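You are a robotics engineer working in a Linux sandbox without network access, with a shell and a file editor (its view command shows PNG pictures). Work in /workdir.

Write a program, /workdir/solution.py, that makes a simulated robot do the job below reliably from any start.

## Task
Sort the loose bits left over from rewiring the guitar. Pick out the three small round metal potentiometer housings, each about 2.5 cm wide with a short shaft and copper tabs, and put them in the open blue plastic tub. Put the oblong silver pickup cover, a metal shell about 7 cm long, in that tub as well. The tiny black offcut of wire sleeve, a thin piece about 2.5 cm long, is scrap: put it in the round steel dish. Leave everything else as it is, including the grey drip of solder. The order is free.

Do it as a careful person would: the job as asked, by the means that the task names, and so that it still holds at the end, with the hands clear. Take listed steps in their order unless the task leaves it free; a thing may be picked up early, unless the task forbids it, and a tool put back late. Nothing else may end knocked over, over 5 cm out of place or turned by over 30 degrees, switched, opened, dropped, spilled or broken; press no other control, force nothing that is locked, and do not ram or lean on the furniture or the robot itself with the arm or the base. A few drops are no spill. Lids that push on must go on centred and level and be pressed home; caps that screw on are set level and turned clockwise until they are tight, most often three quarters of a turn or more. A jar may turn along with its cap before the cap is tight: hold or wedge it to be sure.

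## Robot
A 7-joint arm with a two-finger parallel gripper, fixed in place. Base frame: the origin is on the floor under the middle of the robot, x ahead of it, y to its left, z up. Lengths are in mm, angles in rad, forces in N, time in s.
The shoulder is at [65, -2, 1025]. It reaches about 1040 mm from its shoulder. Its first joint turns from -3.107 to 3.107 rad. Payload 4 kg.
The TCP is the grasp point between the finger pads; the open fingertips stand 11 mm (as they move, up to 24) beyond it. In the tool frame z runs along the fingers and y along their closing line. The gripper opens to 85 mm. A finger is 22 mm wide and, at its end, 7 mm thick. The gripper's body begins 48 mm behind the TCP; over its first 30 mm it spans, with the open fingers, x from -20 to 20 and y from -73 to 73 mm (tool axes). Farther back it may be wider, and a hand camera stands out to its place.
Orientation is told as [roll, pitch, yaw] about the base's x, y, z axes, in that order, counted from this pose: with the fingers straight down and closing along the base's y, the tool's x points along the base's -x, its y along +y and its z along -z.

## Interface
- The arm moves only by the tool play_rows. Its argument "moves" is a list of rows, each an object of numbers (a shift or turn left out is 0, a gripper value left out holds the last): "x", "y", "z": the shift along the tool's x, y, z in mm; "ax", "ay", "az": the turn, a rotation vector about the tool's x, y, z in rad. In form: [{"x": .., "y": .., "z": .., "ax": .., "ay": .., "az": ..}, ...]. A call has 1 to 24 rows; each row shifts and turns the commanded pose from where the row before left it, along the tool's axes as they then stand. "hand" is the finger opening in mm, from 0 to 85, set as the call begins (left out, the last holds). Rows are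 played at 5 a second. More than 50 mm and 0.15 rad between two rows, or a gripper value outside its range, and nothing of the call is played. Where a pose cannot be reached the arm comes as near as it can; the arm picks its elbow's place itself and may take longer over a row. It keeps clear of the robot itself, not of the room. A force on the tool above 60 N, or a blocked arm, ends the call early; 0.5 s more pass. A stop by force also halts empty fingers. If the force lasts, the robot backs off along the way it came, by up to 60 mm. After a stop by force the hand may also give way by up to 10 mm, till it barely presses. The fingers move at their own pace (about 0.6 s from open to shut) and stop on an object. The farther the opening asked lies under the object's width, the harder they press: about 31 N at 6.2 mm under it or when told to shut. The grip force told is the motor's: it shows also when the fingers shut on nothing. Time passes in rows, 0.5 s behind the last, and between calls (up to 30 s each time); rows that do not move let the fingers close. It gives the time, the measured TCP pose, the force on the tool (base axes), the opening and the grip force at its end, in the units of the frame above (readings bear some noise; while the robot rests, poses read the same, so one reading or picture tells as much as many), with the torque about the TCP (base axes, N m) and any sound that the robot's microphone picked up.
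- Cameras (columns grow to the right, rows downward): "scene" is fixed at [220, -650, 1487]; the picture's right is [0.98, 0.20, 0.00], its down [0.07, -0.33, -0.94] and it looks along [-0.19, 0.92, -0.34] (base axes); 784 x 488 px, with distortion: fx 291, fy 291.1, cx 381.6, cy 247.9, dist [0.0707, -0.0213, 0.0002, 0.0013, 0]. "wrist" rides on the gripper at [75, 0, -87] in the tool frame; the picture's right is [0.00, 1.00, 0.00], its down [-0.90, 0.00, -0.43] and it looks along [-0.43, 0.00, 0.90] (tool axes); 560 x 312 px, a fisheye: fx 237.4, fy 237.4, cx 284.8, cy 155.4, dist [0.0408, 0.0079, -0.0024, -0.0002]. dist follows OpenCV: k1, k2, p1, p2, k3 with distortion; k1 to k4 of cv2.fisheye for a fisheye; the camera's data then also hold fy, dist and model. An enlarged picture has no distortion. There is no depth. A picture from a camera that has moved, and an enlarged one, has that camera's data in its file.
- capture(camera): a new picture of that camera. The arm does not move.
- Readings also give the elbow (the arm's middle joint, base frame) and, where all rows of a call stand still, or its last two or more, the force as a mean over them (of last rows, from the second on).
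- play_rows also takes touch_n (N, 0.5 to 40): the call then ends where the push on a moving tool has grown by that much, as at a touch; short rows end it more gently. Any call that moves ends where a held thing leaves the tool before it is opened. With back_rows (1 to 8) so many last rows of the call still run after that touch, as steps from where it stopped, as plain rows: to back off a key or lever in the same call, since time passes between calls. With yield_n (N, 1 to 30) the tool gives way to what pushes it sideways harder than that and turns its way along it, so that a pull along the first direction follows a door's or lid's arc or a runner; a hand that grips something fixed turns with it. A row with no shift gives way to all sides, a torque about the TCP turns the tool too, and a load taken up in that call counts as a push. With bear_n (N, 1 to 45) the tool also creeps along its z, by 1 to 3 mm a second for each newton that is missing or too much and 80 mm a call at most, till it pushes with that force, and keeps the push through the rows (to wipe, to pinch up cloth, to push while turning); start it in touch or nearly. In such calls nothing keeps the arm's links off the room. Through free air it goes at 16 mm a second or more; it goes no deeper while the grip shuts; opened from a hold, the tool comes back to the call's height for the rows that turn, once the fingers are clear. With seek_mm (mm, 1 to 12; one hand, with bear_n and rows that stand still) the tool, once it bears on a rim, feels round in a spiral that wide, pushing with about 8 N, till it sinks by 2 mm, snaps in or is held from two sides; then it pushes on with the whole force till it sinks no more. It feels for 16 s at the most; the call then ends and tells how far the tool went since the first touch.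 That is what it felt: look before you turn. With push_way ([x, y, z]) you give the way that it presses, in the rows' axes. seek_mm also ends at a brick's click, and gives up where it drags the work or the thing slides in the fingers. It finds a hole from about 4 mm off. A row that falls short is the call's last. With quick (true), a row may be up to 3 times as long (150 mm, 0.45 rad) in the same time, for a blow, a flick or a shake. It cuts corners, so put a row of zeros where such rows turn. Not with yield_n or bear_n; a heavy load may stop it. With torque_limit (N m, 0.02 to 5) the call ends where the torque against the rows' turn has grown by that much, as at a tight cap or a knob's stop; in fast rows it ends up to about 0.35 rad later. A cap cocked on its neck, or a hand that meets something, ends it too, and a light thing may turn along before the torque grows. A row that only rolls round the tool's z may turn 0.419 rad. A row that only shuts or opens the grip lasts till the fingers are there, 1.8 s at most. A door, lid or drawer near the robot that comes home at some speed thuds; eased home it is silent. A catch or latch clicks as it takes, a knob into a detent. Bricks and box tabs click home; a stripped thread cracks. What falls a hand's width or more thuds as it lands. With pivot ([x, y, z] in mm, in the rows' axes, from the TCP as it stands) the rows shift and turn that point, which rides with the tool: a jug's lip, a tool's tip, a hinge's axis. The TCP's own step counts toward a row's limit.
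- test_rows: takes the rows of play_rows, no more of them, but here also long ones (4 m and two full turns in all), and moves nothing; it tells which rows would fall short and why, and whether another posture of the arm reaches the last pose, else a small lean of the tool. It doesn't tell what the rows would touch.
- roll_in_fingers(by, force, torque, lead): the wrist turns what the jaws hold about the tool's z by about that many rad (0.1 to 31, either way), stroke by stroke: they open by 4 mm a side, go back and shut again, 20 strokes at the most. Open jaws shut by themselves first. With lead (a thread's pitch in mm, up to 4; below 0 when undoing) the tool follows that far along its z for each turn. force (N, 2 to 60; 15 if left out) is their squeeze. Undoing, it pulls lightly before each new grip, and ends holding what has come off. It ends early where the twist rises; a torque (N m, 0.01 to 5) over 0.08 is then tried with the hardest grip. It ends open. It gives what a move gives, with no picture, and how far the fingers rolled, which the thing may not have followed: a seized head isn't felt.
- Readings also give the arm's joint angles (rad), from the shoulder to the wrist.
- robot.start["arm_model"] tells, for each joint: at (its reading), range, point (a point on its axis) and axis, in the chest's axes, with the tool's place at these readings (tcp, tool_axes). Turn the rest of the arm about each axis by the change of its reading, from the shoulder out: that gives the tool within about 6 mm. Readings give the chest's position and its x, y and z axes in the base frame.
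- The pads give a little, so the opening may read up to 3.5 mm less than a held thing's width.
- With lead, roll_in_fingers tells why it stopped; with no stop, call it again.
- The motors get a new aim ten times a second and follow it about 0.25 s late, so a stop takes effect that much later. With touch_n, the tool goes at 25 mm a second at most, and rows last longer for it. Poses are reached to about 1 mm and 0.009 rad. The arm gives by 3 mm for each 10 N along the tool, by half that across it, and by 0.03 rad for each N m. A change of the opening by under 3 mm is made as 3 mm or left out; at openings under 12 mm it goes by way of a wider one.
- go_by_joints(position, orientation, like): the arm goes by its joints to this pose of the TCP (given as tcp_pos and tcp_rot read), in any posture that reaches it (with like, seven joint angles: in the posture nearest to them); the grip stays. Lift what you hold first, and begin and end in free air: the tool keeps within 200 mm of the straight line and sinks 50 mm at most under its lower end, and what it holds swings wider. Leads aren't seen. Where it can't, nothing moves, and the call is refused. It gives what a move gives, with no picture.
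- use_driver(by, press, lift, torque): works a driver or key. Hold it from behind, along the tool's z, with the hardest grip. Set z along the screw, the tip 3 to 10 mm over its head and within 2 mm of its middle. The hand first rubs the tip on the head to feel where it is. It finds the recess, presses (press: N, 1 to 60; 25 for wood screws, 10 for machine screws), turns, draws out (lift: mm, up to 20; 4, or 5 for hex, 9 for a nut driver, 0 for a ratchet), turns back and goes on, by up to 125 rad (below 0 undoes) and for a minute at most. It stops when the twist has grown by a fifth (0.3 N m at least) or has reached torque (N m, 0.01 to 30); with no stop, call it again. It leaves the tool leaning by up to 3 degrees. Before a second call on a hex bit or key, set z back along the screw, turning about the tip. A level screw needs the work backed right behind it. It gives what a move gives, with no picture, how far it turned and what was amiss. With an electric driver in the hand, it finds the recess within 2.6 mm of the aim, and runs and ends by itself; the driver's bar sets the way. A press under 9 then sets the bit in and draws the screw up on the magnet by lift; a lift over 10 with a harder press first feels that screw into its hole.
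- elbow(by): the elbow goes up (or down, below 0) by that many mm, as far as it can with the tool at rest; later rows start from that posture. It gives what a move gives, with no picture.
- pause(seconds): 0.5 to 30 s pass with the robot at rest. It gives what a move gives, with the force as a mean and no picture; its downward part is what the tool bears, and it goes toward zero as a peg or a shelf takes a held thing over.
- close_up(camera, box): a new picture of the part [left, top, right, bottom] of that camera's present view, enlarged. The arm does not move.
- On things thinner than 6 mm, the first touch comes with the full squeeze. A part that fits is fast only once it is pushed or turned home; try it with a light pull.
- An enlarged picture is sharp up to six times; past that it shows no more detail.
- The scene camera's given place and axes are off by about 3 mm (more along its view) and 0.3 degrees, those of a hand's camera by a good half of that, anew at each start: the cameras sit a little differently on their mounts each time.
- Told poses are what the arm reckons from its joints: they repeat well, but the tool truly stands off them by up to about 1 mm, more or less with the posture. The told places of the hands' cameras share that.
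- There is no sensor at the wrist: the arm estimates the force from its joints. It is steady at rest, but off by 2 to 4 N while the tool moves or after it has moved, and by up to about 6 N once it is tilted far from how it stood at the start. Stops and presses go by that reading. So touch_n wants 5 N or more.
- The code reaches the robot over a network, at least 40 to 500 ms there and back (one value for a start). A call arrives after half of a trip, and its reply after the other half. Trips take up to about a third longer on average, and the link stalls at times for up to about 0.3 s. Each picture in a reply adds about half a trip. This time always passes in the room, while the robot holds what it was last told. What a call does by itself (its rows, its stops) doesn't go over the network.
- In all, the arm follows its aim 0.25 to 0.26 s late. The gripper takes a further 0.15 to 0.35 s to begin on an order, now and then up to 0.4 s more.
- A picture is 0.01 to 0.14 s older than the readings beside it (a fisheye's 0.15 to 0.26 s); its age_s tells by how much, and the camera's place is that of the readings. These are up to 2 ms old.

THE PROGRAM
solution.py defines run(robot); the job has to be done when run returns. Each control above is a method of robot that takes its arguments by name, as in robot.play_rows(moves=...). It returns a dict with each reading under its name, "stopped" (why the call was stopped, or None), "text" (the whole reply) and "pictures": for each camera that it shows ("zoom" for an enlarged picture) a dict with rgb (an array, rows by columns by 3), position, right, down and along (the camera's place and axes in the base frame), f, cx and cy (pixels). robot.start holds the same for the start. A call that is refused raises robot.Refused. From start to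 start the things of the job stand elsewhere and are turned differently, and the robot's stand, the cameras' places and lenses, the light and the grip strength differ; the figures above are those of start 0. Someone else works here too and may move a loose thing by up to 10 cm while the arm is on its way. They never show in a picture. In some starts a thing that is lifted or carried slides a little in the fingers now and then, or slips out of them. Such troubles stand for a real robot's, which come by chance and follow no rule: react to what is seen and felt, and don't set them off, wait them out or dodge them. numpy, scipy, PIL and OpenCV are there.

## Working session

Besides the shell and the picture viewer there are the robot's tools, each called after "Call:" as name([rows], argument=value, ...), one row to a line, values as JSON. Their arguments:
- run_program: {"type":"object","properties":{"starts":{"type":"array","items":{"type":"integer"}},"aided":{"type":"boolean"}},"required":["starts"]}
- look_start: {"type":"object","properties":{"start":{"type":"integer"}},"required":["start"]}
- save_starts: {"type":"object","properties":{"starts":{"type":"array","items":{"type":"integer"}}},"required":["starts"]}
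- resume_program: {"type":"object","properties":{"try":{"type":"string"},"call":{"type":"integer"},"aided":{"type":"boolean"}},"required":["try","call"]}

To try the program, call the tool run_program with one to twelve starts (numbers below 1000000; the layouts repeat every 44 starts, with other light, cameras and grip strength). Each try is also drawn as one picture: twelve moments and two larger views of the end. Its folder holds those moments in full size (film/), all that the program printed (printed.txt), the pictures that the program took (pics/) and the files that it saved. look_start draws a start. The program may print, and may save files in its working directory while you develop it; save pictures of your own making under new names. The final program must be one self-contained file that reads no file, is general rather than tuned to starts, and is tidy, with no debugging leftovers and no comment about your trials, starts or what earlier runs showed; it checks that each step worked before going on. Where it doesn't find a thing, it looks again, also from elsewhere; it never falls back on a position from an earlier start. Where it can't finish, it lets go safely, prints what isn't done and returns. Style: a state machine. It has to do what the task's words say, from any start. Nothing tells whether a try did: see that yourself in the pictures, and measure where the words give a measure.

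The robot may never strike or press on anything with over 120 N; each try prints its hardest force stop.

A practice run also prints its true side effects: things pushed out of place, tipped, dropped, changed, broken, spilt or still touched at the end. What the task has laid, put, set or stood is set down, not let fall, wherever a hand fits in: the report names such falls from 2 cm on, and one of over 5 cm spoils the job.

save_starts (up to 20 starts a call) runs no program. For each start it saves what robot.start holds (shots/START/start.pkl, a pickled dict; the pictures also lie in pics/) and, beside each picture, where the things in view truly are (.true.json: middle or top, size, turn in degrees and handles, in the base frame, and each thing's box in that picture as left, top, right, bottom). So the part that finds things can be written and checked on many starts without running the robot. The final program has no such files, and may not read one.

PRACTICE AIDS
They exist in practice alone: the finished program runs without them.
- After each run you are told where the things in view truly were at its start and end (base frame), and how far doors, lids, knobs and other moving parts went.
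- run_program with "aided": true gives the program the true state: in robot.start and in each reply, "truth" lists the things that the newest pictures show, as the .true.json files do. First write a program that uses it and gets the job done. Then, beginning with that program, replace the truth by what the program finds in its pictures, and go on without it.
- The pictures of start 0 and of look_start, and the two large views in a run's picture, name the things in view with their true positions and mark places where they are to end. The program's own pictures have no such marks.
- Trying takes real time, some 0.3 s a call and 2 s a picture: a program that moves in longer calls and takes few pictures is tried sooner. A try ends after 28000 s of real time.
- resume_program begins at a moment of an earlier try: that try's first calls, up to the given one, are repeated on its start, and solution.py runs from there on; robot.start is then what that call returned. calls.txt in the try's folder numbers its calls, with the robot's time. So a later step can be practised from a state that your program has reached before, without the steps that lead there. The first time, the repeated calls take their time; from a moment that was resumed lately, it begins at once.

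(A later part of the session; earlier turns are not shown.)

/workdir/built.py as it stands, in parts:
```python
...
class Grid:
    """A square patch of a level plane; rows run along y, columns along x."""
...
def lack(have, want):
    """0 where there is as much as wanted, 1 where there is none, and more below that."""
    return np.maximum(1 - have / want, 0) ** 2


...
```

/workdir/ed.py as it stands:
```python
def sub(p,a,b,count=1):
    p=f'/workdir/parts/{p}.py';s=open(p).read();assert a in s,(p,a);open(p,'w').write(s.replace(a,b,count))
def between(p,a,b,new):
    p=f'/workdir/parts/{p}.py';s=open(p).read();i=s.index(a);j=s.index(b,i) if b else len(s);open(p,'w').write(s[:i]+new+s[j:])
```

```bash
        """The cost of the arm's posture: near the end of a joint's range, or near the hanging lead."""
        elbow, wrist, bend, roll = self.arm.posture(poses)
        stretch = np.linalg.norm(wrist - self.arm.shoulder, axis=-1)
        cost = 0
        for margin, wanted in ((np.minimum(727 - stretch, stretch - 280), 30), (1.93 - bend, 0.2), (2.7 - abs(roll), 0.4)):
            cost += 3 * lack(margin, wanted) + BARRED * (margin < 0)
        links = np.concatenate([np.linspace(a, b, 8) for a, b in pairwise([self.arm.shoulder, elbow, wrist, poses[..., :3]])])
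        return cost + 30 * lack(np.linalg.norm(links[..., :2] - self.lead, axis=-1).min(0) - 60, 70)

    def crowding(self, points):
        """The cost of a hand at these points. Tall things get a wide berth: thin parts don't show."""
        wanted = np.interp(points[..., 2] - self.level, (110, 170), (25, 90))
        cost = 40 * lack(self.room.clearance(points) - 4, wanted).max(-1)
        for vessel in self.vessels.values():
            cost += 30 * lack(vessel.wall_distance(points, self.level).min(-1), 10)
        return cost + 20 * lack(np.linalg.norm(points[..., :2] - self.lead, axis=-1).min(-1), 60)

    def stances(self, xy, closing, pitches, rolls=(0,)):
        """Poses at the origin that close along a direction, both ways round, with their pitch and roll."""
        unwound = self.arm.azimuth(xy) - 2.4
        for side in (-1, 1):
            yaw = unwound + wrap(closing + side * np.pi / 2 - unwound)
            for pitch in pitches:
                for roll in rolls:
                    yield pose_of((0, 0, 0), yaw, np.array([-pitch, roll]) @ level_axes(yaw)), pitch, roll

    def lookouts(self, xy, height):
        """Poses from which the camera looks down on a place from about that height, the best first."""
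        now, hand, options = self.arm.pose, hand_points(85, 25), []
        inward = -heading(self.arm.azimuth(xy))
        for closing in np.arange(8) * np.pi / 8:
            for stance, _, _ in self.stances(xy, closing, (CAMERA_TILT,)):
                for short in (0, 40, 80, 130, 200):
                    eye = np.append(xy + short * inward, self.level + height)
                    pose = shifted(stance, eye - to_base(stance, self.arm.eye[None])[0])
                    cost = (self.strain(pose) + self.crowding(to_base(pose, hand)) + short / 30
                            + 0.5 * abs(pose[3] - now[3]) + 2 * np.linalg.norm(pose[4:] - now[4:]))
                    options.append((cost, pose))
        return cheapest_first(options)

    def grasps(self, bit, view, floor, failed):
        """Ways to take a bit, the best first. Ways like those that have failed come late."""
        kind = bit.kind
        across = bit.angle + np.pi / 2
        if kind is POT:
            ways = [(across + turn, kind.width, 3 * np.sin(turn) ** 2) for turn in np.arange(12) * np.pi / 12]
        elif kind is COVER:
            ways = [(across, kind.width, 0), (bit.angle, kind.length, 5)]
        else:
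            ways = [(across + turn, kind.width, 15 * turn ** 2) for turn in (0, -0.2, 0.2, -0.4, 0.4)]
            ways.append((bit.angle, kind.length, 5))
        grid, room_around = self._room_around(bit, view)
        pitches = np.arange(-3, 7) * 0.125
        options = []
        for closing, width, way_cost in ways:
            way_cost += sum(8 * np.cos(closing - other.pose[3] - np.pi / 2) ** 2 for other in failed)
            for spare, spare_cost in ((13, 0), (8, 2)):
                opening = width + spare + kind.length * abs(np.sin(closing - across)) * (width == OFFCUT.width)
                stances = list(self.stances(bit.xy, closing, pitches, (0, -0.08, 0.08) if kind is COVER else (0,)))
                poses, pitch, roll = (np.array(column) for column in zip(*stances))
                poses[:, :3] = np.array([*bit.xy, floor]) - self._contact(poses, kind, opening)
                swept = to_base(poses, np.vstack([part_points(*part, 4) for gap in (opening, width)
                                                  for part in finger_parts(gap)[:4]]))
                around = np.where(swept[..., 2] < floor + 22, grid.read(room_around, swept[..., :2]), 99)
                cost = (way_cost + spare_cost + 8 * pitch ** 2 + 300 * roll ** 2
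                        + 8 * np.maximum(abs(CAMERA_TILT - pitch) - 0.3, 0) + 30 * lack(around.min(-1), 7))
                for back in (0, APPROACH):
                    there = drawn_back(poses, back)
                    cost += self.strain(there) + self.crowding(to_base(there, hand_points(opening))) / 2
                options += [(c, Grasp(bit, p, t, width, opening)) for c, p, t in zip(cost, poses, pitch)]
        log("grasp cost", round(min(c for c, _ in options), 1))  # DBG
        return cheapest_first(options)

    @staticmethod
    def _contact(poses, kind, opening):
        """From the TCP: the middle of the pads' part that meets the bit, at the height of their lowest corner."""
        tip = tip_reach(opening)
        origin = np.hstack([np.zeros((len(poses), 3)), poses[:, 3:]])
        pad = to_base(origin, box_points((-11, 0, tip - 20), (11, 0, tip), 1))
        weight = (pad[..., 2:] < pad[..., 2:].min(1, keepdims=True) + max(kind.top - 2, 3)).astype(float)
        contact = (pad * weight).sum(1) / weight.sum(1)
        half = opening / 2 + 7
        contact[:, 2] = to_base(origin, box_points((-11, -half, tip), (11, half, tip), 200))[..., 2].min(1)
        return contact

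    def _room_around(self, bit, view):
        """A map of how far each spot near a bit is from other things on the bench."""
        grid = Grid(bit.xy, 90, 1)
        seen, odd = view.lay(grid, self.level + 4, view.odd)
        own = np.zeros(seen.shape, np.uint8)
        cv2.fillConvexPoly(own, cv2.convexHull(np.int32(np.rint(bit.outline - grid.origin))), 1)
        if bit.kind is POT:
            own[np.linalg.norm(grid.xy - bit.xy - 13 * heading(bit.angle), axis=-1) < 7] = 1
        others = seen & (odd > 1) & (cv2.dilate(own, disc(9)) == 0)
        others = cv2.morphologyEx(np.uint8(others), cv2.MORPH_OPEN, np.ones((2, 2), np.uint8)) > 0
        if not others.any():
            return grid, np.full(seen.shape, 99.0)
        return grid, ndimage.distance_transform_edt(~others) - ndimage.distance_transform_edt(others)

    def set_downs(self, load, vessel, more_to_come):
        """Poses that stand the load on the vessel's floor and leave room for what is to come, the best first."""
        axes = level_axes(vessel.angle)
        spots = Grid((0, 0), 45, 5).xy.reshape(-1, 2) @ axes + vessel.xy
        spots = spots[vessel.beyond_rim(spots) < -load.kind.width / 2 - 8]
        hand = hand_points(load.release_opening)
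        hand = np.vstack([hand[hand[:, 2] > -130], load.points])
        contents = cKDTree(np.vstack(vessel.contents) @ axes + vessel.xy) if vessel.contents else None
        floor, now, options = self.level + vessel.floor, self.arm.pose, []
        pitches = sorted({load.pitch, load.pitch - 0.2 * np.sign(load.pitch), 0, 0.2, 0.4})
        for closing in vessel.angle + np.arange(12) * np.pi / 12:
            for stance, pitch, _ in self.stances(vessel.xy, closing, pitches):
                shape, carried = to_base(stance, hand), to_base(stance, load.points)
                lowest = shape[:, 2].min()
                places = np.column_stack([spots, np.full(len(spots), floor)]) - [*carried.mean(0)[:2], lowest]
                poses = np.hstack([places, np.tile(stance[3:], (len(spots), 1))])
                # A knuckle that comes down on the rim only ends the descent a little early.
                points = places[:, None] + shape[shape[:, 2] < lowest + vessel.height + 10] + 5 * UP
                walls = vessel.wall_distance(points, self.level).min(-1)
                cost = (30 * lack(walls, 8) + 2 * lack(walls, 50) + BARRED * (walls < 2)
                        + 0.6 * load.kind.length * (pitch - load.pitch) ** 2
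                        + 0.3 * abs(stance[3] - now[3]) + 4 * max(abs(CAMERA_TILT - pitch) - 0.45, 0)
                        + self.strain(poses) + self.strain(shifted(poses, vessel.height * UP)))
                if more_to_come:
                    local = (places[:, None, :2] + carried[:, :2] - vessel.xy) @ axes.T
                    cost -= 0.25 * abs(local[..., 0].mean(1)) - 0.12 * np.ptp(local[..., 0], axis=1)
                    cost -= 0.15 * abs(local[..., 1].mean(1)) * (load.kind is POT)
                if contents:
                    low = places[:, None, :2] + shape[shape[:, 2] < lowest + 20, :2]
                    cost += 25 * lack(contents.query(low, distance_upper_bound=8)[0].min(-1), 7)
                options += zip(cost, poses)
        log("set-down cost", round(min(c for c, _ in options), 1))  # DBG
        return cheapest_first(options)

    def paths(self, goal, opening):
        """Lists of waypoints from here to a pose, the best first. A load is carried low."""
        start, load = self.arm.pose, self.arm.load
        hand = hand_points(opening, 25)
        if load:
            hand = np.vstack([hand, load.points[::5]])
        options = []
        for waypoints in self._routes(start, goal):
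            poses = interpolate([start, *waypoints], 30, 0.25)[1:]
            if not len(poses):
                return [waypoints]
            cost = self.strain(poses).max() + np.linalg.norm(np.diff(poses[:, :3], axis=0), axis=1).sum() / 150
            if cost >= BARRED:
                continue
            points = to_base(poses, hand)
            crowding = self.crowding(points) + 40 * lack(points[..., 2].min(-1) - self.level, 30)
            cost += crowding.max() + crowding.sum() / 5
            if load:
                cost += max(poses[:, 2].max() - max(start[2], goal[2]), 0) / 10
                cost += sum(10 * lack(vessel.beyond_rim(poses[:, :2]).min(), 40)
                            for vessel in self.vessels.values() if vessel.name != load.kind.home)
            options.append((cost, waypoints))
        if options: log("path cost", round(min(c for c, _ in options), 1), [w.round(1).tolist() for w in min(options, key=lambda o: o[0])[1]])  # DBG
        return cheapest_first(options)

    @staticmethod
    def _routes(start, goal):
        yield [goal]
        top = max(start[2], goal[2])
        for z, dx, dy, share in product((top, top + 60, top + 160), (-140, -70, 0, 70), (-80, 0, 80), (0, 0.5, 1)):
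            via = start + share * (goal - start)
            via[:3] = *((start[:2] + goal[:2]) / 2 + (dx, dy)), z
            yield [via, goal]
            if start[2] < z - 5:
                yield [shifted(start, min(z - start[2], 60) * UP), via, goal]


E
cat > parts/60_job.py <<'E'
# ---------------------------------------------------------------- the job

# Where the hand stops to look over the bench, as (x, y, the way that the camera faces).
SURVEY = ((440, 100, 0.25), (630, 40, 0.1), (780, 100, 0.15), (740, 280, 0.4), (560, 250, 0.5), (410, 420, 1.5))
SEARCH = ((520, 260, 0.6), (680, 200, 0.3), (760, -20, 0), (600, -60, -0.1), (470, 130, 0.3),
          (620, 400, 0.9), (460, 520, 1.3), (380, 400, 1.6))
SURVEY_BOX = [160, 0, 410, 250]
STEREO_STEP = 45
LOOKOUT_HEIGHT = 410
MOST_TRIES = 10             # at taking a bit, for each bit that is wanted


class Job:
    """The state machine: each state is a method that returns the next state, or None at the end."""

    def __init__(self, robot):
        self.arm = Arm(robot)
        self.vessels = {"tub": Vessel("tub", 150, 100, 20, 45, 3, 4), "dish": Vessel("dish", 150, 150, 75, 42, 18, 14)}
        self.level = self.planner = None
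        self.floor, self.floor_doubt = None, 6      # the bench's height as it is felt
        self.hints = {kind: [] for kind in KINDS}   # places where bits are thought to lie
        self.upsets = {kind: [] for kind in KINDS}  # places where a bit may have tumbled
        self.brought = dict.fromkeys(KINDS, 0)      # let go in or over their vessel
        self.sorted = dict.fromkeys(KINDS, 0)       # and seen to lie there
        self.tries = dict.fromkeys(KINDS, 0)
        self.searches = dict.fromkeys(KINDS, 0)
        self.failed_grasps = []
        self.kind = self.bit = self.view = self.grasp = self.spot = None
        self.misses = 0
        self.fell_near_vessel = self.reviewed = False

    # ---- helpers

    @property
    def vessel(self):
        return self.vessels[self.kind.home]

    def go(self, goals, opening=None):
        """Goes to the first of some poses to which there is a path; tells its index, or None."""
        options = {} if opening is None else {"hand": float(opening)}
        for index, goal in enumerate(goals):
            paths = self.planner.paths(goal, max(opening or 0, self.arm.opening))
            if paths:
                return index if self.arm.travel(paths[0], **options) else None
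        log("NO PATH")  # DBG
        return None

    def look_down_on(self, xy, half, height=LOOKOUT_HEIGHT):
        self.go(self.planner.lookouts(xy, height)[:10], 85)
        return self.arm.look_at(np.append(xy, self.level), half)

    def sightings(self, view, kind, middle, half):
        """The bits of a kind that a view shows on the open bench. Odd shapes count only near an upset."""
        found = find_bits(view, kind, self.level, middle, half)
        return [s for s in found if all(vessel.beyond_rim(s.xy) > -10 for vessel in self.vessels.values())]

    def note_bits(self, views, kind):
        """Notes the places where the views show a bit, the surest first, unless it lies on top of something."""
        groups = []
        found = [s for view in views for s in self.sightings(view, kind, view.aim(self.level), 300)]
        for sighting in sorted(found, key=lambda s: s.misfit):
            group = next((group for group in groups if np.linalg.norm(group[0].xy - sighting.xy) < 12), None)
            if group:
                group.append(sighting)
            else:
                groups.append([sighting])
        groups.sort(key=lambda group: -sum(2 - s.misfit for s in group))
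        log("seen", kind.name[:6], [(g[0].xy.round().tolist(), [round(s.misfit, 1) for s in g], round(height_error(g, self.level) or 0)) for g in groups])  # DBG
        self.hints[kind] = [group[0].xy for group in groups if abs(height_error(group, self.level) or 0) < 10]

    def track(self, vessel, view):
        """Finds a vessel anew near its last place; tells how far its rim has moved, or None if unseen."""
        fit = RimFit(view, vessel, self.level, vessel.xy, 130).search()
        log("track", vessel.name, fit and (round(fit[0], 2), fit[1].round(), round(fit[2], 2)))  # DBG
        if fit is None:
            return None
        shift, turn = np.linalg.norm(fit[1] - vessel.xy), wrap(fit[2] - vessel.angle, np.pi)
        vessel.xy, vessel.angle = fit[1], vessel.angle + turn
        return shift + abs(turn) * vessel.length / 2

    def count_in(self, vessel):
        """Looks into a vessel from above and notes what is sorted."""
        for _ in range(3):
            self.look_down_on(vessel.xy, 100, 300)
            moved = self.track(vessel, self.arm.look())
            if moved is not None and moved < 30:
                break
        view = self.arm.look_at(np.append(vessel.xy, self.level + vessel.height), 100)
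        vessel.contents = find_contents(view, vessel, self.level)
        for kind, count in vessel.tally().items():
            self.sorted[kind] = min(count, self.brought[kind])
        log("contents", [(p.mean(0).round().tolist(), len(p)) for p in vessel.contents], list(self.sorted.values()))  # DBG

    def failed_pick(self):
        """Backs out of a grasp that didn't take, to look at the bit again."""
        arm, grasp = self.arm, self.grasp
        log("FAILED PICK")  # DBG
        arm.set_fingers(grasp.opening)
        arm.follow([shifted(arm.pose, 10 * UP), drawn_back(grasp.pose, APPROACH)], 20)
        self.failed_grasps.append(grasp)
        self.upsets[self.kind].append(self.bit.xy)
        self.hints[self.kind].insert(0, self.bit.xy)
        return self.choose

    # ---- states

    def prepare(self):
        self.arm.set_fingers(85)
        return self.survey if self.arm.go_home() or self.arm.go_home() else self.report

    def survey(self):
        """Finds the bench's height, what stands on it, the vessels and the bits."""
        arm, pairs, zooms = self.arm, [], []
        for *xy, facing in SURVEY:
            pose = arm.camera_down(xy, facing)
            arm.travel([shifted(pose, (STEREO_STEP, 0, 0) if xy[0] < 500 else (0, 0, 0))])
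            second = arm.look()
            arm.follow([shifted(arm.pose, (-STEREO_STEP, 0, 0))])
            pairs.append((arm.look(), second))
            zooms.append(arm.look(SURVEY_BOX))
        self.floor = self.level = float(np.median([bench_level(a, b)[0] for a, b in pairwise(zooms[:4])]))
        views = [view for pair in pairs for view in pair]
        for vessel in self.vessels.values():
            fits = [RimFit(view, vessel, self.level, view.eye[:2], 300).search() for view in views]
            _, vessel.xy, vessel.angle = max((fit for fit in fits if fit), key=lambda fit: fit[0])
            log(vessel.name, round(_, 2), vessel.xy.round(), round(vessel.angle, 2), self.level)  # DBG
        room = Room(self.level)
        for pair in pairs:
            room.add(*pair)
        room.settle(self.vessels.values())
        self.planner = Planner(arm, room, self.vessels)
        for kind in KINDS:
            self.note_bits(zooms, kind)
        return self.choose

    def choose(self):
        """Turns to the next kind that is short: where it was seen, or else to a search."""
        wanted = [kind for kind in KINDS
                  if self.sorted[kind] < kind.count and self.tries[kind] < MOST_TRIES * kind.count]
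        for kind in wanted:
            if self.hints[kind]:
                self.kind = kind
                return self.inspect
        for kind in wanted:
            if self.searches[kind] < 2:
                self.kind = kind
                return self.search
        return self.park if self.reviewed else self.review

    def search(self):
        """Looks over the bench again, from other places, for a kind that is short."""
        arm, views = self.arm, []
        for *xy, facing in SEARCH if self.searches[self.kind] == 0 else SURVEY:
            self.go([arm.camera_down(xy, facing)], 85)
            views.append(arm.look(SURVEY_BOX))
        self.searches[self.kind] += 1
        self.note_bits(views, self.kind)
        return self.choose

    def inspect(self):
        """Looks down on a place where a bit should lie."""
        kind = self.kind
        place = self.hints[kind].pop(0)
        self.tries[kind] += 1
        self.view = self.look_down_on(place, 150)
        found = self.sightings(self.view, kind, place, 150)
        log("found", kind.name[:6], place.round(), [(s.xy.round(1).tolist(), round(s.misfit, 2)) for s in found])  # DBG
        found = [s for s in found if s.misfit < 1.4 or self.may_have_tumbled(s)]
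        fell_near_vessel, self.fell_near_vessel = self.fell_near_vessel, False
        if not found:
            self.brought[kind] += fell_near_vessel
            return self.take_stock if fell_near_vessel else self.choose
        self.bit = min(found, key=lambda s: s.misfit + np.linalg.norm(s.xy - place) / 100)
        hints = self.hints[kind] + [s.xy for s in found]
        self.hints[kind] = [xy for index, xy in enumerate(hints)
                            if all(np.linalg.norm(xy - other) > 15 for other in [self.bit.xy, *hints[:index]])]
        return self.approach

    def may_have_tumbled(self, sighting):
        return any(np.linalg.norm(sighting.xy - place) < 150 for place in self.upsets[sighting.kind])

    def approach(self):
        """Brings the open fingers up to the bit and takes a last, close look at it."""
        arm, bit = self.arm, self.bit
        failed = [grasp for grasp in self.failed_grasps if np.linalg.norm(grasp.bit.xy - bit.xy) < 15]
        grasps = self.planner.grasps(bit, self.view, self.floor, failed)[:40:8]
        index = self.go([drawn_back(grasp.pose, APPROACH) for grasp in grasps], grasps[0].opening) if grasps else None
        if index is None:
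            return self.choose
        self.grasp = grasp = grasps[index]
        log("grasp", bit.xy.round(1), grasp.pose.round(2), grasp.pitch, grasp.opening)  # DBG
        view = arm.look_at(np.append(bit.xy, self.level), 70)
        near = [s for s in self.sightings(view, bit.kind, bit.xy, 70) if np.linalg.norm(s.xy - bit.xy) < 8]
        log("near", [(s.xy.round(1).tolist(), round(s.misfit, 2)) for s in near])  # DBG
        if not near:
            self.hints[bit.kind].append(bit.xy)
            return self.choose
        if near[0].misfit > 1.2 and not self.may_have_tumbled(near[0]):
            return self.choose
        grasp.pose[:2] += near[0].xy - bit.xy
        self.bit = grasp.bit = near[0]
        return self.pick

    def pick(self):
        """Feels for the bench with the fingertips, shuts them on the bit and lifts it."""
        arm, grasp = self.arm, self.grasp
        if abs(arm.opening - grasp.opening) > 3:
            arm.set_fingers(grasp.opening)
        early = arm.touch_down(grasp.pose, 8) if arm.follow([drawn_back(grasp.pose, 30)], 20) else None
        if early is None or early > self.floor_doubt:
            return self.failed_pick()
        rise = early + 0.5 + tip_reach(grasp.width) - tip_reach(grasp.opening)
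        arm.follow([shifted(grasp.pose, rise * UP)])
        arm.set_fingers(0)
        log("shut", arm.readings["finger_gap"], arm.readings["gripper_force"], arm.readings["wrist_force"], (arm.pose - grasp.pose).round(1))  # DBG
        if not max(grasp.width - 6, 2) < arm.opening < grasp.width + 2 + grasp.width / 10:
            return self.failed_pick()
        self.floor, self.floor_doubt = self.floor + early, 3
        arm.load = Load(grasp, arm.pose, self.floor)
        self.misses = 0
        raised = shifted(arm.pose, 10 * UP)
        arm.follow([raised, drawn_back(raised, 35)], 15)
        return self.carry

    def carry(self):
        """Takes the load over the middle of its vessel, and makes sure that the vessel is still there."""
        arm, vessel = self.arm, self.vessel
        if arm.lost_load:
            return self.recover
        self.misses += 1
        if self.misses > 6:
            return self.put_back
        more = sum(kind.count - self.sorted[kind] for kind in KINDS if kind.home == vessel.name) > 1
        spots = self.planner.set_downs(arm.load, vessel, more)[:150:30]
        lift = vessel.height + RIM_MARGIN - vessel.floor
        index = self.go([pose_of((*vessel.xy, spot[2] + lift), spot[3], spot[4:]) for spot in spots])
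        if index is None:
            return self.carry
        was = vessel.xy
        moved = self.track(vessel, arm.look())
        for back, up in ((90, 20), (40, 200)):
            if moved is None and self.go([shifted(arm.pose, (*(back * heading(arm.pose[3])), up))]) is not None:
                moved = self.track(vessel, arm.look())
        if moved is None or moved > 10:
            return self.carry
        self.spot = shifted(spots[index], (*(vessel.xy - was), self.floor - self.level))
        log("spot", self.spot.round(2), arm.opening)  # DBG
        return self.set_down

    def set_down(self):
        """Lowers the load till it stands on the vessel's floor, and lets go."""
        arm, vessel = self.arm, self.vessel
        above = shifted(self.spot, (vessel.height + RIM_MARGIN - vessel.floor) * UP)
        early = arm.touch_down(self.spot, 10) if arm.follow([above], 30) else None
        if arm.lost_load:
            return self.recover
        if early is None or early > 20 or not RimFit(arm.look(), vessel, self.level, vessel.xy, 0).holds():
            log("FAILED SET-DOWN", early)  # DBG
            arm.follow([shifted(arm.pose, (above[2] - arm.pose[2]) * UP)], 15)
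            return self.carry
        arm.follow([shifted(arm.pose, 0.7 * UP)])
        opening, arm.load = arm.load.release_opening, None
        arm.set_fingers(opening)
        arm.follow([shifted(above, 15 * UP)], 15)
        self.brought[self.kind] += 1
        return self.take_stock

    def take_stock(self):
        """Checks that the bit lies in its vessel; if not, it is looked for round about."""
        self.count_in(self.vessel)
        self.reviewed = False
        if self.sorted[self.kind] < self.brought[self.kind]:
            self.hints[self.kind].append(self.vessel.xy)
            self.upsets[self.kind].append(self.vessel.xy)
        return self.choose

    def recover(self):
        """The load has slipped out: it is looked for where it fell, and then in its vessel."""
        arm = self.arm
        arm.load = None
        place = arm.pose[:2]
        log("SLIP", arm.pose.round(1))  # DBG
        if self.vessel.beyond_rim(place) < 10:
            arm.follow([shifted(arm.pose, max(self.level + 100 - arm.pose[2], 0) * UP)], 20)
        self.hints[self.kind].insert(0, place)
        self.upsets[self.kind].append(place)
        self.fell_near_vessel = self.vessel.beyond_rim(place) < 80
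        return self.inspect

    def put_back(self):
        """The load can't be placed: it is set down where it was taken, and left."""
        arm, load = self.arm, self.arm.load
        self.go([shifted(load.taken_at, 45 * UP)])
        arm.touch_down(pose_of((*arm.pose[:2], load.taken_at[2]), arm.pose[3], arm.pose[4:]), 10)
        arm.load = None
        arm.set_fingers(load.release_opening)
        arm.follow([shifted(arm.pose, 60 * UP)], 20)
        return self.choose

    def review(self):
        """A last look into the tub and the dish."""
        for vessel in self.vessels.values():
            self.count_in(vessel)
        self.reviewed = True
        return self.choose

    def park(self):
        self.go([self.arm.HOME], 85)
        return self.report

    def report(self):
        for kind in KINDS:
            if self.sorted[kind] < kind.count:
                print(f"Not done: {kind.count - self.sorted[kind]} of {kind.count} {kind.name}(s) "
                      f"not seen in the {kind.home}.")
        if all(self.sorted[kind] == kind.count for kind in KINDS):
            print("Done: the pots and the cover are in the tub, the offcut is in the dish.")
        return None


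def run(robot):
    np.set_printoptions(suppress=True, linewidth=200, legacy="1.25")  # DBG
    job = Job(robot)
    state = job.prepare
    while state:
        STATE[0] = state.__name__  # DBG
        log("==", state.__name__, job.arm.readings["clock"], len(RECORDS))  # DBG
        state = state()
E
cat > parts/90_debug.py <<'E'


RECORDS, STATE, LOG, TRACK = [], [""], [], []


def record(*things):
    RECORDS.append((STATE[0], *things))


def log(*things):
    LOG.append(" ".join(map(str, things)))


plain_run = run


def run(robot):
    try:
        plain_run(robot)
    finally:
        import pickle
        pickle.dump(RECORDS, open("records.pkl", "wb"))
        pickle.dump(TRACK, open("track.pkl", "wb"))
        open("log.txt", "w").write("\n".join(LOG) + "\n")
E
python3 - <<'E'
from ed import *
sub('10_head','from dataclasses import dataclass, field\n','from dataclasses import dataclass, field\nfrom itertools import pairwise, product\n')
sub('10_head','from scipy import ndimage, optimize','from scipy import ndimage')
sub('10_head','for a, b in zip(waypoints, waypoints[1:]):','for a, b in pairwise(waypoints):')
E
python3 --version; cat > t9.py <<'E'
from dev import *
import time
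np.set_printoptions(suppress=True,linewidth=200,precision=2)
class R: start=pickle.load(open('shots/0/start.pkl','rb'))
def put(arm,pose):
    arm.yaw=pose[3];arm.readings=dict(arm.readings,tcp_pos=pose[:3],tcp_rot=Rotation.from_matrix(axes_of(pose)@TOOL_DOWN).as_euler('xyz'))
for run,dish in (('008_start44',(400,250)),('008_start47',(350,350))):
    r=recs(run);vs=[view_of(x) for x in r[:18]];j=Job(R);j.level=j.floor=760;arm=j.arm
    j.vessels['tub'].xy=np.add(dish,(-20.,270));j.vessels['tub'].angle=np.pi/2;j.vessels['dish'].xy=np.array(dish,float)
    room=Room(760)
    for i in range(0,18,3): room.add(vs[i],vs[i+1])
    room.settle(j.vessels.values());P=j.planner=Planner(arm,room,j.vessels);lead=np.add(dish,(-155,5))
    def clear(p):
        e,w,b,ro=arm.posture(p);L=np.concatenate([np.linspace(a,b_,30) for a,b_ in pairwise([arm.shoulder,e,w,p[:3]])])
        return f"lead{np.linalg.norm(L[:,:2]-lead,axis=1).min():.0f} bend{b:.2f} roll{ro:.2f} st{np.linalg.norm(w-arm.shoulder):.0f}"
    for *xy,f in SURVEY+SEARCH: print(xy,clear(arm.camera_down(xy,f)),round(P.strain(arm.camera_down(xy,f))),end=' | ')
    print();put(arm,arm.HOME);more=4
    for k in KINDS:
        j.note_bits(vs[2::3],k)
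        for xy in j.hints[k][:k.count]:
            b,v=min(((s,v) for v in vs[2::3] for s in find_bits(v,k,760,xy,60) if np.linalg.norm(s.xy-xy)<12),key=lambda a:a[0].misfit)
            t0=time.time();arm.load=None;lo=P.lookouts(xy,410)[0];put(arm,lo);g=P.grasps(b,v,760,[])[0];t1=time.time()
            arm.load=L=Load(g,g.pose,760);ve=j.vessels[k.home];more-=1;put(arm,drawn_back(g.pose,45))
            sp=P.set_downs(L,ve,more>0)[0];t2=time.time()
            pa=P.paths(shifted(sp,54*UP),g.width)[0];t3=time.time()
            pts=(to_base(sp,L.points)[:,:2]-ve.xy)@level_axes(ve.angle).T;ve.contents.append(pts);put(arm,shifted(sp,70*UP));l2=P.lookouts(ve.xy,300)[0];put(arm,l2)
            print(k.name[:6],xy.round(),'look',lo,'\n   grasp',g.pose,g.opening,clear(g.pose),'\n   ->',pts.mean(0).round(),np.ptp(pts,axis=0).round(),sp[3:],clear(sp),[p[:3].round() for p in pa[:-1]],np.diff([t0,t1,t2,t3]).round(1),'\n   stock',l2,clear(l2))
E
python3 t9.py
```

```text
Python 3.13.15
[440, 100] lead199 bend1.49 roll-1.15 st408 0 | [630, 40] lead315 bend1.46 roll-0.82 st540 0 | [780, 100] lead295 bend1.48 roll-0.46 st672 0 | [740, 280] lead253 bend1.48 roll-0.43 st679 0 | [560, 250] lead210 bend1.46 roll-0.83 st530 0 | [410, 420] lead155 bend1.33 roll-0.06 st546 0 | [520, 260] lead179 bend1.44 roll-0.83 st506 0 | [680, 200] lead297 bend1.48 roll-0.70 st606 0 | [760, -20] lead313 bend1.47 roll-0.52 st649 0 | [600, -60] lead315 bend1.47 roll-0.89 st517 0 | [470, 130] lead191 bend1.49 roll-1.10 st433 0 | [620, 400] lead244 bend1.42 roll-0.24 st644 0 | [460, 520] lead167 bend1.39 roll-0.18 st621 0 | [380, 400] lead139 bend1.31 roll0.01 st525 0 | 
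pickup [790. 205.] look [ 761.16  192.02 1058.5    -2.75    0.41    0.17] 
   grasp [786.53 199.93 784.56  -2.22   0.38   0.5 ] 42.0 lead305 bend0.81 roll0.26 st620 
   -> [-25.   0.] [29. 67.] [-3.14  0.42  0.  ] lead111 bend1.64 roll-2.10 st533 [array([574., 257., 850.])] [0.1 0.8 0.5] 
   stock [368.79 490.58 948.5   -1.96   0.17   0.41] lead106 bend1.26 roll-0.78 st493
potent [688. 197.] look [ 676.59  167.62 1058.5    -1.96    0.17    0.41] 
   grasp [682.26 196.72 785.04  -2.7    0.23   0.11] 36.5 lead294 bend1.25 roll-0.63 st580 
   -> [40. -5.] [30. 24.] [-1.83  0.06  0.24] lead150 bend1.24 roll-0.50 st574 [array([528., 374., 844.])] [0.3 1.1 0.4] 
   stock [368.79 490.58 948.5   -1.96   0.17   0.41] lead106 bend1.26 roll-0.78 st493
potent [729. 254.] look [ 717.54  224.47 1058.5    -1.96    0.17    0.41] 
   grasp [727.34 249.61 785.12  -2.02   0.27   0.56] 36.5 lead305 bend0.81 roll0.36 st595 
   -> [20. 20.] [30. 29.] [-2.62  0.    0.  ] lead105 bend1.52 roll-1.15 st630 [array([471., 385., 849.])] [0.3 1.2 0.4] 
   stock [368.79 490.58 948.5   -1.96   0.17   0.41] lead106 bend1.26 roll-0.78 st493
potent [647. 269.] look [ 635.93  239.56 1058.5    -1.96    0.17    0.41] 
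   grasp [648.25 269.05 784.23  -1.67   0.01   0.12] 36.5 lead268 bend1.39 roll0.50 st632 
   -> [ 15. -20.] [24. 31.] [-0.  0.  0.] lead115 bend1.51 roll1.55 st638 [array([453., 479., 844.])] [0.3 1.3 0.4] 
   stock [409.42 508.79 948.5   -0.39  -0.41   0.17] lead148 bend1.72 roll1.50 st689
sleeve [688. 128.] look [ 689.39   96.45 1058.5    -1.57   -0.      0.45] 
   grasp [689.28 127.6  785.2   -3.39   0.24  -0.06] 35.0 lead298 bend1.38 roll-1.30 st577 
   -> [ 5. -0.] [10. 22.] [-3.4   0.19 -0.05] lead103 bend1.50 roll-2.22 st399 [] [0.2 1.  0.4] 
   stock [378.39 227.11 948.5   -2.36   0.31   0.31] lead114 bend1.24 roll-1.13 st331
[440, 100] lead310 bend1.49 roll-1.15 st408 0 | [630, 40] lead380 bend1.46 roll-0.82 st540 0 | [780, 100] lead378 bend1.48 roll-0.46 st672 0 | [740, 280] lead354 bend1.48 roll-0.43 st679 0 | [560, 250] lead300 bend1.46 roll-0.83 st530 0 | [410, 420] lead210 bend1.33 roll-0.06 st546 0 | [520, 260] lead274 bend1.44 roll-0.83 st506 0 | [680, 200] lead379 bend1.48 roll-0.70 st606 0 | [760, -20] lead380 bend1.47 roll-0.52 st649 0 | [600, -60] lead380 bend1.47 roll-0.89 st517 0 | [470, 130] lead303 bend1.49 roll-1.10 st433 0 | [620, 400] lead336 bend1.42 roll-0.24 st644 0 | [460, 520] lead225 bend1.39 roll-0.18 st621 0 | [380, 400] lead186 bend1.31 roll0.01 st525 0 | 
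pickup [781. 257.] look [ 752.59  243.68 1058.5    -2.75    0.41    0.17] 
   grasp [780.45 250.52 784.88  -1.76   0.09   0.49] 42.0 lead367 bend1.22 roll0.98 st702 
   -> [-30.   0.] [29. 67.] [-0.  -0.3  0. ] lead169 bend1.62 roll1.75 st697 [array([554., 330., 850.])] [0.2 0.9 0.5] 
   stock [352.89 598.39 948.5   -0.79  -0.31   0.31] lead224 bend1.45 roll0.95 st668
potent [702. 251.] look [ 690.94  221.3  1058.5    -1.96    0.17    0.41] 
   grasp [700.83 248.31 785.04  -1.96   0.09   0.23] 36.5 lead371 bend1.26 roll0.34 st640 
   -> [45. -0.] [30. 24.] [-1.57  0.    0.25] lead162 bend1.26 roll-0.13 st649 [array([513., 370., 844.])] [0.3 1.1 0.5] 
   stock [330.9  588.53 948.5   -1.57   0.     0.45] lead156 bend1.20 roll-0.26 st567
potent [533. 361.] look [ 533.77  329.63 1058.5    -1.57   -0.      0.45] 
   grasp [532.76 359.49 784.23  -1.57  -0.     0.12] 36.5 lead338 bend1.34 roll0.22 st576 
   -> [5. 0.] [30. 24.] [-1.57  0.    0.12] lead162 bend1.39 roll-0.13 st647 [array([431., 488., 843.])] [0.4 1.3 0.4] 
   stock [330.9  588.53 948.5   -1.57   0.     0.45] lead156 bend1.20 roll-0.26 st567
potent [548. 297.] look [ 548.71  265.25 1058.5    -1.57    0.      0.45] 
   grasp [546.67 294.38 784.23  -1.73   0.02   0.12] 36.5 lead357 bend1.32 roll0.09 st549 
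   -> [25. -0.] [29. 29.] [-1.57  0.    0.12] lead152 bend1.41 roll-0.07 st667 [] [0.3 1.3 0.5] 
   stock [330.9  588.53 948.5   -1.57   0.     0.45] lead156 bend1.20 roll-0.26 st567
sleeve [658. 330.] look [ 658.63  298.73 1058.5    -1.57   -0.      0.45] 
   grasp [657.54 326.72 786.65  -1.57  -0.     0.5 ] 17.0 lead373 bend1.07 roll0.76 st624 
   -> [ 0. 10.] [ 4. 22.] [-1.57 -0.    0.5 ] lead155 bend0.88 roll-0.45 st360 [] [0.2 1.1 0.4] 
   stock [350.9  318.53 948.5   -1.57  -0.     0.45] lead160 bend1.08 roll-0.17 st400
```

```bash
cd /workdir && python3 - <<'E'
from ed import *
sub('50_plan','cost = (30 * lack(walls, 8) + 2 * lack(walls, 50)','cost = (30 * lack(walls, 6.5) + 2 * lack(walls, 50)')
sub('50_plan',"""                    cost += 25 * lack(contents.query(low, distance_upper_bound=8)[0].min(-1), 7)
""","""                    gaps = contents.query(low, distance_upper_bound=6)[0]
                    cost += 25 * lack(gaps.min(-1), 5) + 100 * (gaps < 2).mean(-1)
""")
sub('50_plan',"cost -= 0.15 * abs(local[..., 1].mean(1))","cost -= 0.2 * abs(local[..., 1].mean(1))")
sub('50_plan',"spots = Grid((0, 0), 45, 5)","spots = Grid((0, 0), 52, 4)")
E
sed -i 's/ve.contents.append(pts)/ve.contents.append(np.vstack([pts*f+pts.mean(0)*(1-f) for f in (1,.7,.4)]))/' t9.py; python3 t9.py | grep -e '->'; cp built.py solution.py
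```

```text
   -> [-28.   0.] [29. 67.] [-3.14  0.42  0.  ] lead113 bend1.64 roll-2.11 st530 [array([574., 255., 850.])] [0.2 1.4 0.5] 
   -> [ 32. -20.] [24. 30.] [-2.88  0.24  0.06] lead109 bend1.47 roll-1.59 st596 [] [0.3 1.9 0.5] 
   -> [24. 16.] [24. 30.] [-0.26 -0.6   0.16] lead131 bend1.58 roll1.72 st693 [array([473., 384., 844.])] [0.3 1.9 0.4] 
   -> [ 32. -16.] [24. 30.] [-2.62  0.11  0.06] lead114 bend1.45 roll-1.20 st616 [array([452., 487., 843.])] [0.3 2.1 0.4] 
   -> [ 8. -0.] [10. 22.] [-3.4   0.19 -0.05] lead106 bend1.50 roll-2.21 st401 [] [0.2 1.8 0.3] 
   -> [-28.   0.] [29. 67.] [-0.  -0.3  0. ] lead167 bend1.62 roll1.76 st698 [array([554., 331., 850.])] [0.1 1.3 0.4] 
   -> [48. -4.] [30. 24.] [-1.57  0.    0.2 ] lead153 bend1.33 roll-0.06 st668 [array([515., 372., 844.])] [0.3 1.8 0.4] 
   -> [12.  8.] [30. 24.] [-1.57  0.    0.12] lead156 bend1.40 roll-0.13 st650 [array([427., 492., 843.])] [0.3 2.  0.3] 
   -> [8. 8.] [29. 29.] [-1.57  0.    0.12] lead157 bend1.39 roll-0.14 st648 [array([434., 458., 843.])] [0.3 2.  0.4] 
   -> [ 0. 12.] [ 4. 22.] [-1.57 -0.    0.5 ] lead155 bend0.88 roll-0.46 st361 [] [0.2 1.8 0.3] 
```

Call:
run_program(starts=[44,45,47])

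```text
start 44: the program ran to its end; ended at 415 s after 232 calls; force stops 0; side effects: none; picture: runs/010_start44/film.png
truly, at the start (base frame, mm): spare pot middle [731.0, 254.0, 770.0], turned -8.0 degrees; parts tub middle [380.0, 520.0, 782.0], turned -90.0 degrees; spare pot middle [687.0, 198.0, 770.0], turned 111.0 degrees; spare pot middle [647.0, 270.0, 770.0], turned -25.0 degrees; pickup cover middle [790.0, 205.0, 767.0], turned 52.0 degrees; steel parts dish middle [400.0, 250.0, 781.0], turned 180.0 degrees; soldering iron middle [496.0, -78.0, 835.0], turned -11.0 degrees; soldering stand middle [499.0, -64.0, 804.0], turned 169.0 degrees; marker pen middle [340.0, -127.0, 766.0], turned -172.0 degrees; dry tip sponge middle [514.0, 11.0, 811.0], turned 169.0 degrees; marker pen cap middle [334.0, -81.0, 767.0], turned -172.0 degrees; soldering iron plug middle [410.0, 20.0, 783.0], turned -10.0 degrees; soldering iron cord middle [547.0, -52.0, 767.0]; extension socket middle [418.0, 65.0, 783.0], turned -10.0 degrees; wiring jig middle [690.0, -260.0, 777.0], turned 180.0 degrees; solder reel middle [593.0, -398.0, 773.0], turned 180.0 degrees
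truly, at the end (base frame, mm): spare pot middle [387.0, 567.0, 774.0], turned 17.0 degrees; parts tub middle [380.0, 520.0, 782.0], turned -90.0 degrees; spare pot middle [359.0, 548.0, 774.0], turned -90.0 degrees; spare pot middle [387.0, 530.0, 774.0], turned 12.0 degrees; pickup cover middle [380.0, 493.0, 771.0], turned 0.0 degrees; sleeve offcut middle [405.0, 250.0, 776.0], turned 74.0 degrees; steel parts dish middle [400.0, 250.0, 781.0], turned 180.0 degrees; dry tip sponge middle [514.0, 11.0, 811.0], turned 169.0 degrees; extension socket middle [418.0, 65.0, 783.0], turned -10.0 degrees; soldering iron plug middle [410.0, 20.0, 783.0], turned -10.0 degrees; soldering iron middle [496.0, -78.0, 835.0], turned -11.0 degrees; soldering stand middle [499.0, -64.0, 804.0], turned 169.0 degrees; soldering iron cord middle [547.0, -52.0, 767.0]; marker pen cap middle [334.0, -81.0, 767.0], turned -172.0 degrees; marker pen middle [340.0, -127.0, 766.0], turned -172.0 degrees; angled jack plug middle [493.0, 376.0, 766.0], turned 85.0 degrees
truly, parts that move: drill clutch ring turns from 0 (shut) to 180 (open) degrees: 0 at the start, 0 to 0 on the way, 0 at the end; drill chuck turns from 0 (shut) to 360 (open) degrees: 0 at the start, 0 to 0 on the way, 0 at the end; soldering iron switch slides from 0 (shut) to 8 (open) mm: 0 at the start, 0 to 0 on the way, 0 at the end; drill trigger slides from 0 (shut) to 7 (open) mm: -0 at the start, -0 to -0 on the way, -0 at the end; drill battery release latch turns from 0 (shut) to 12 (open) degrees: -0 at the start, -0 to -0 on the way, -0 at the end; sixth string tuning peg turns from 0 (shut) to 360 (open) degrees: 0 at the start, 0 to 0 on the way, 0 at the end; fifth string tuning peg turns from 0 (shut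) to 360 (open) degrees: 0 at the start, 0 to 0 on the way, 0 at the end; fourth string tuning peg turns from 0 (shut) to 360 (open) degrees: 0 at the start, 0 to 0 on the way, 0 at the end
Done: the pots and the cover are in the tub, the offcut is in the dish.

start 45: the program ran to its end; ended at 383 s after 247 calls; force stops 0; side effects: none; picture: runs/010_start45/film.png
truly, at the start (base frame, mm): spare pot middle [656.0, 257.0, 770.0], turned -85.0 degrees; parts tub middle [330.0, 520.0, 782.0], turned -90.0 degrees; spare pot middle [520.0, 216.0, 770.0], turned -7.0 degrees; spare pot middle [664.0, 131.0, 770.0], turned 87.0 degrees; pickup cover middle [597.0, 216.0, 767.0], turned 51.0 degrees; steel parts dish middle [350.0, 250.0, 781.0], turned 180.0 degrees; dry tip sponge middle [464.0, 12.0, 811.0], turned 169.0 degrees; soldering iron middle [447.0, -78.0, 835.0], turned -11.0 degrees; extension socket middle [368.0, 65.0, 783.0], turned -10.0 degrees; soldering iron plug middle [360.0, 21.0, 783.0], turned -10.0 degrees; soldering stand middle [449.0, -64.0, 804.0], turned 169.0 degrees; soldering iron cord middle [497.0, -52.0, 767.0]; marker pen cap middle [284.0, -81.0, 767.0], turned -172.0 degrees; drill chuck middle [768.0, 317.0, 958.0], turned to 0.0 degrees (shut 0.0, open 360.0); marker pen middle [290.0, -127.0, 766.0], turned -172.0 degrees
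truly, at the end (base frame, mm): spare pot middle [322.0, 567.0, 774.0], turned 2.0 degrees; parts tub middle [330.0, 520.0, 782.0], turned -90.0 degrees; spare pot middle [329.0, 530.0, 774.0], turned -13.0 degrees; spare pot middle [350.0, 556.0, 774.0], turned 87.0 degrees; pickup cover middle [330.0, 495.0, 771.0], turned 0.0 degrees; steel parts dish middle [350.0, 250.0, 781.0], turned 180.0 degrees; dry tip sponge middle [464.0, 12.0, 811.0], turned 169.0 degrees; extension socket middle [368.0, 65.0, 783.0], turned -10.0 degrees; soldering iron plug middle [360.0, 21.0, 783.0], turned -10.0 degrees; soldering iron middle [447.0, -78.0, 835.0], turned -11.0 degrees; soldering stand middle [449.0, -64.0, 804.0], turned 169.0 degrees; soldering iron cord middle [497.0, -52.0, 767.0]; marker pen cap middle [284.0, -81.0, 767.0], turned -172.0 degrees; angled jack plug middle [443.0, 376.0, 766.0], turned 85.0 degrees; drill chuck middle [768.0, 317.0, 958.0], turned to 0.0 degrees (shut 0.0, open 360.0); marker pen middle [290.0, -127.0, 766.0], turned -172.0 degrees
truly, parts that move: drill chuck turns from 0 (shut) to 360 (open) degrees: 0 at the start, 0 to 0 on the way, 0 at the end; drill clutch ring turns from 0 (shut) to 180 (open) degrees: 0 at the start, 0 to 0 on the way, 0 at the end; soldering iron switch slides from 0 (shut) to 8 (open) mm: 0 at the start, 0 to 0 on the way, 0 at the end; drill trigger slides from 0 (shut) to 7 (open) mm: -0 at the start, -0 to -0 on the way, -0 at the end; drill battery release latch turns from 0 (shut) to 12 (open) degrees: -0 at the start, -0 to -0 on the way, -0 at the end; tuner power key slides from 0 (shut) to 2 (open) mm: -0 at the start, -0 to -0 on the way, -0 at the end; sixth string tuning peg turns from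 0 (shut) to 360 (open) degrees: 0 at the start, 0 to 0 on the way, 0 at the end; fifth string tuning peg turns from 0 (shut) to 360 (open) degrees: 0 at the start, 0 to 0 on the way, 0 at the end
Not done: 1 of 1 sleeve offcut(s) not seen in the dish.

start 47: the program ran to its end; ended at 324 s after 208 calls; force stops 0; side effects: none; picture: runs/010_start47/film.png
truly, at the start (base frame, mm): spare pot middle [530.0, 360.0, 770.0], turned 180.0 degrees; parts tub middle [330.0, 620.0, 782.0], turned -90.0 degrees; spare pot middle [545.0, 295.0, 770.0], turned 39.0 degrees; spare pot middle [699.0, 250.0, 770.0], turned -24.0 degrees; pickup cover middle [779.0, 255.0, 767.0], turned -101.0 degrees; steel parts dish middle [350.0, 350.0, 781.0], turned 180.0 degrees; soldering iron middle [447.0, 22.0, 835.0], turned -11.0 degrees; soldering stand middle [449.0, 36.0, 804.0], turned 169.0 degrees; dry tip sponge middle [464.0, 111.0, 811.0], turned 169.0 degrees; soldering iron cord middle [497.0, 48.0, 767.0]; wiring jig middle [640.0, -160.0, 777.0], turned 180.0 degrees; soldering iron plug middle [360.0, 120.0, 783.0], turned -10.0 degrees; marker pen middle [290.0, -27.0, 766.0], turned -172.0 degrees; extension socket middle [368.0, 165.0, 783.0], turned -10.0 degrees; marker pen cap middle [284.0, 19.0, 767.0], turned -172.0 degrees; solder reel middle [543.0, -298.0, 773.0], turned 180.0 degrees
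truly, at the end (base frame, mm): spare pot middle [313.0, 641.0, 774.0], turned -97.0 degrees; parts tub middle [330.0, 620.0, 782.0], turned -90.0 degrees; spare pot middle [339.0, 633.0, 774.0], turned 55.0 degrees; spare pot middle [326.0, 669.0, 774.0], turned 0.0 degrees; pickup cover middle [330.0, 590.0, 771.0], turned -1.0 degrees; sleeve offcut middle [351.0, 362.0, 776.0], turned 89.0 degrees; steel parts dish middle [350.0, 350.0, 781.0], turned 180.0 degrees; soldering iron middle [447.0, 22.0, 835.0], turned -11.0 degrees; dry tip sponge middle [464.0, 111.0, 811.0], turned 169.0 degrees; soldering stand middle [449.0, 36.0, 804.0], turned 169.0 degrees; soldering iron plug middle [360.0, 120.0, 783.0], turned -10.0 degrees; extension socket middle [368.0, 165.0, 783.0], turned -10.0 degrees; soldering iron cord middle [497.0, 48.0, 767.0]; marker pen cap middle [284.0, 19.0, 767.0], turned -172.0 degrees; marker pen middle [290.0, -27.0, 766.0], turned -172.0 degrees; wiring jig middle [640.0, -160.0, 777.0], turned 180.0 degrees
truly, parts that move: drill chuck turns from 0 (shut) to 360 (open) degrees: 0 at the start, 0 to 0 on the way, 0 at the end; soldering iron switch slides from 0 (shut) to 8 (open) mm: 0 at the start, 0 to 0 on the way, 0 at the end; drill clutch ring turns from 0 (shut) to 180 (open) degrees: 0 at the start, 0 to 0 on the way, 0 at the end; drill trigger slides from 0 (shut) to 7 (open) mm: -0 at the start, -0 to -0 on the way, -0 at the end; drill battery release latch turns from 0 (shut) to 12 (open) degrees: -0 at the start, -0 to -0 on the way, -0 at the end; drill direction switch slides from -4 (shut) to 4 (open) mm: -4 at the start, -4 to -4 on the way, -4 at the end; sixth string tuning peg turns from 0 (shut) to 360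 (open) degrees: 0 at the start, 0 to 0 on the way, 0 at the end; fifth string tuning peg turns from 0 (shut) to 360 (open) degrees: 0 at the start, 0 to 0 on the way, 0 at the end
Done: the pots and the cover are in the tub, the offcut is in the dish.
```

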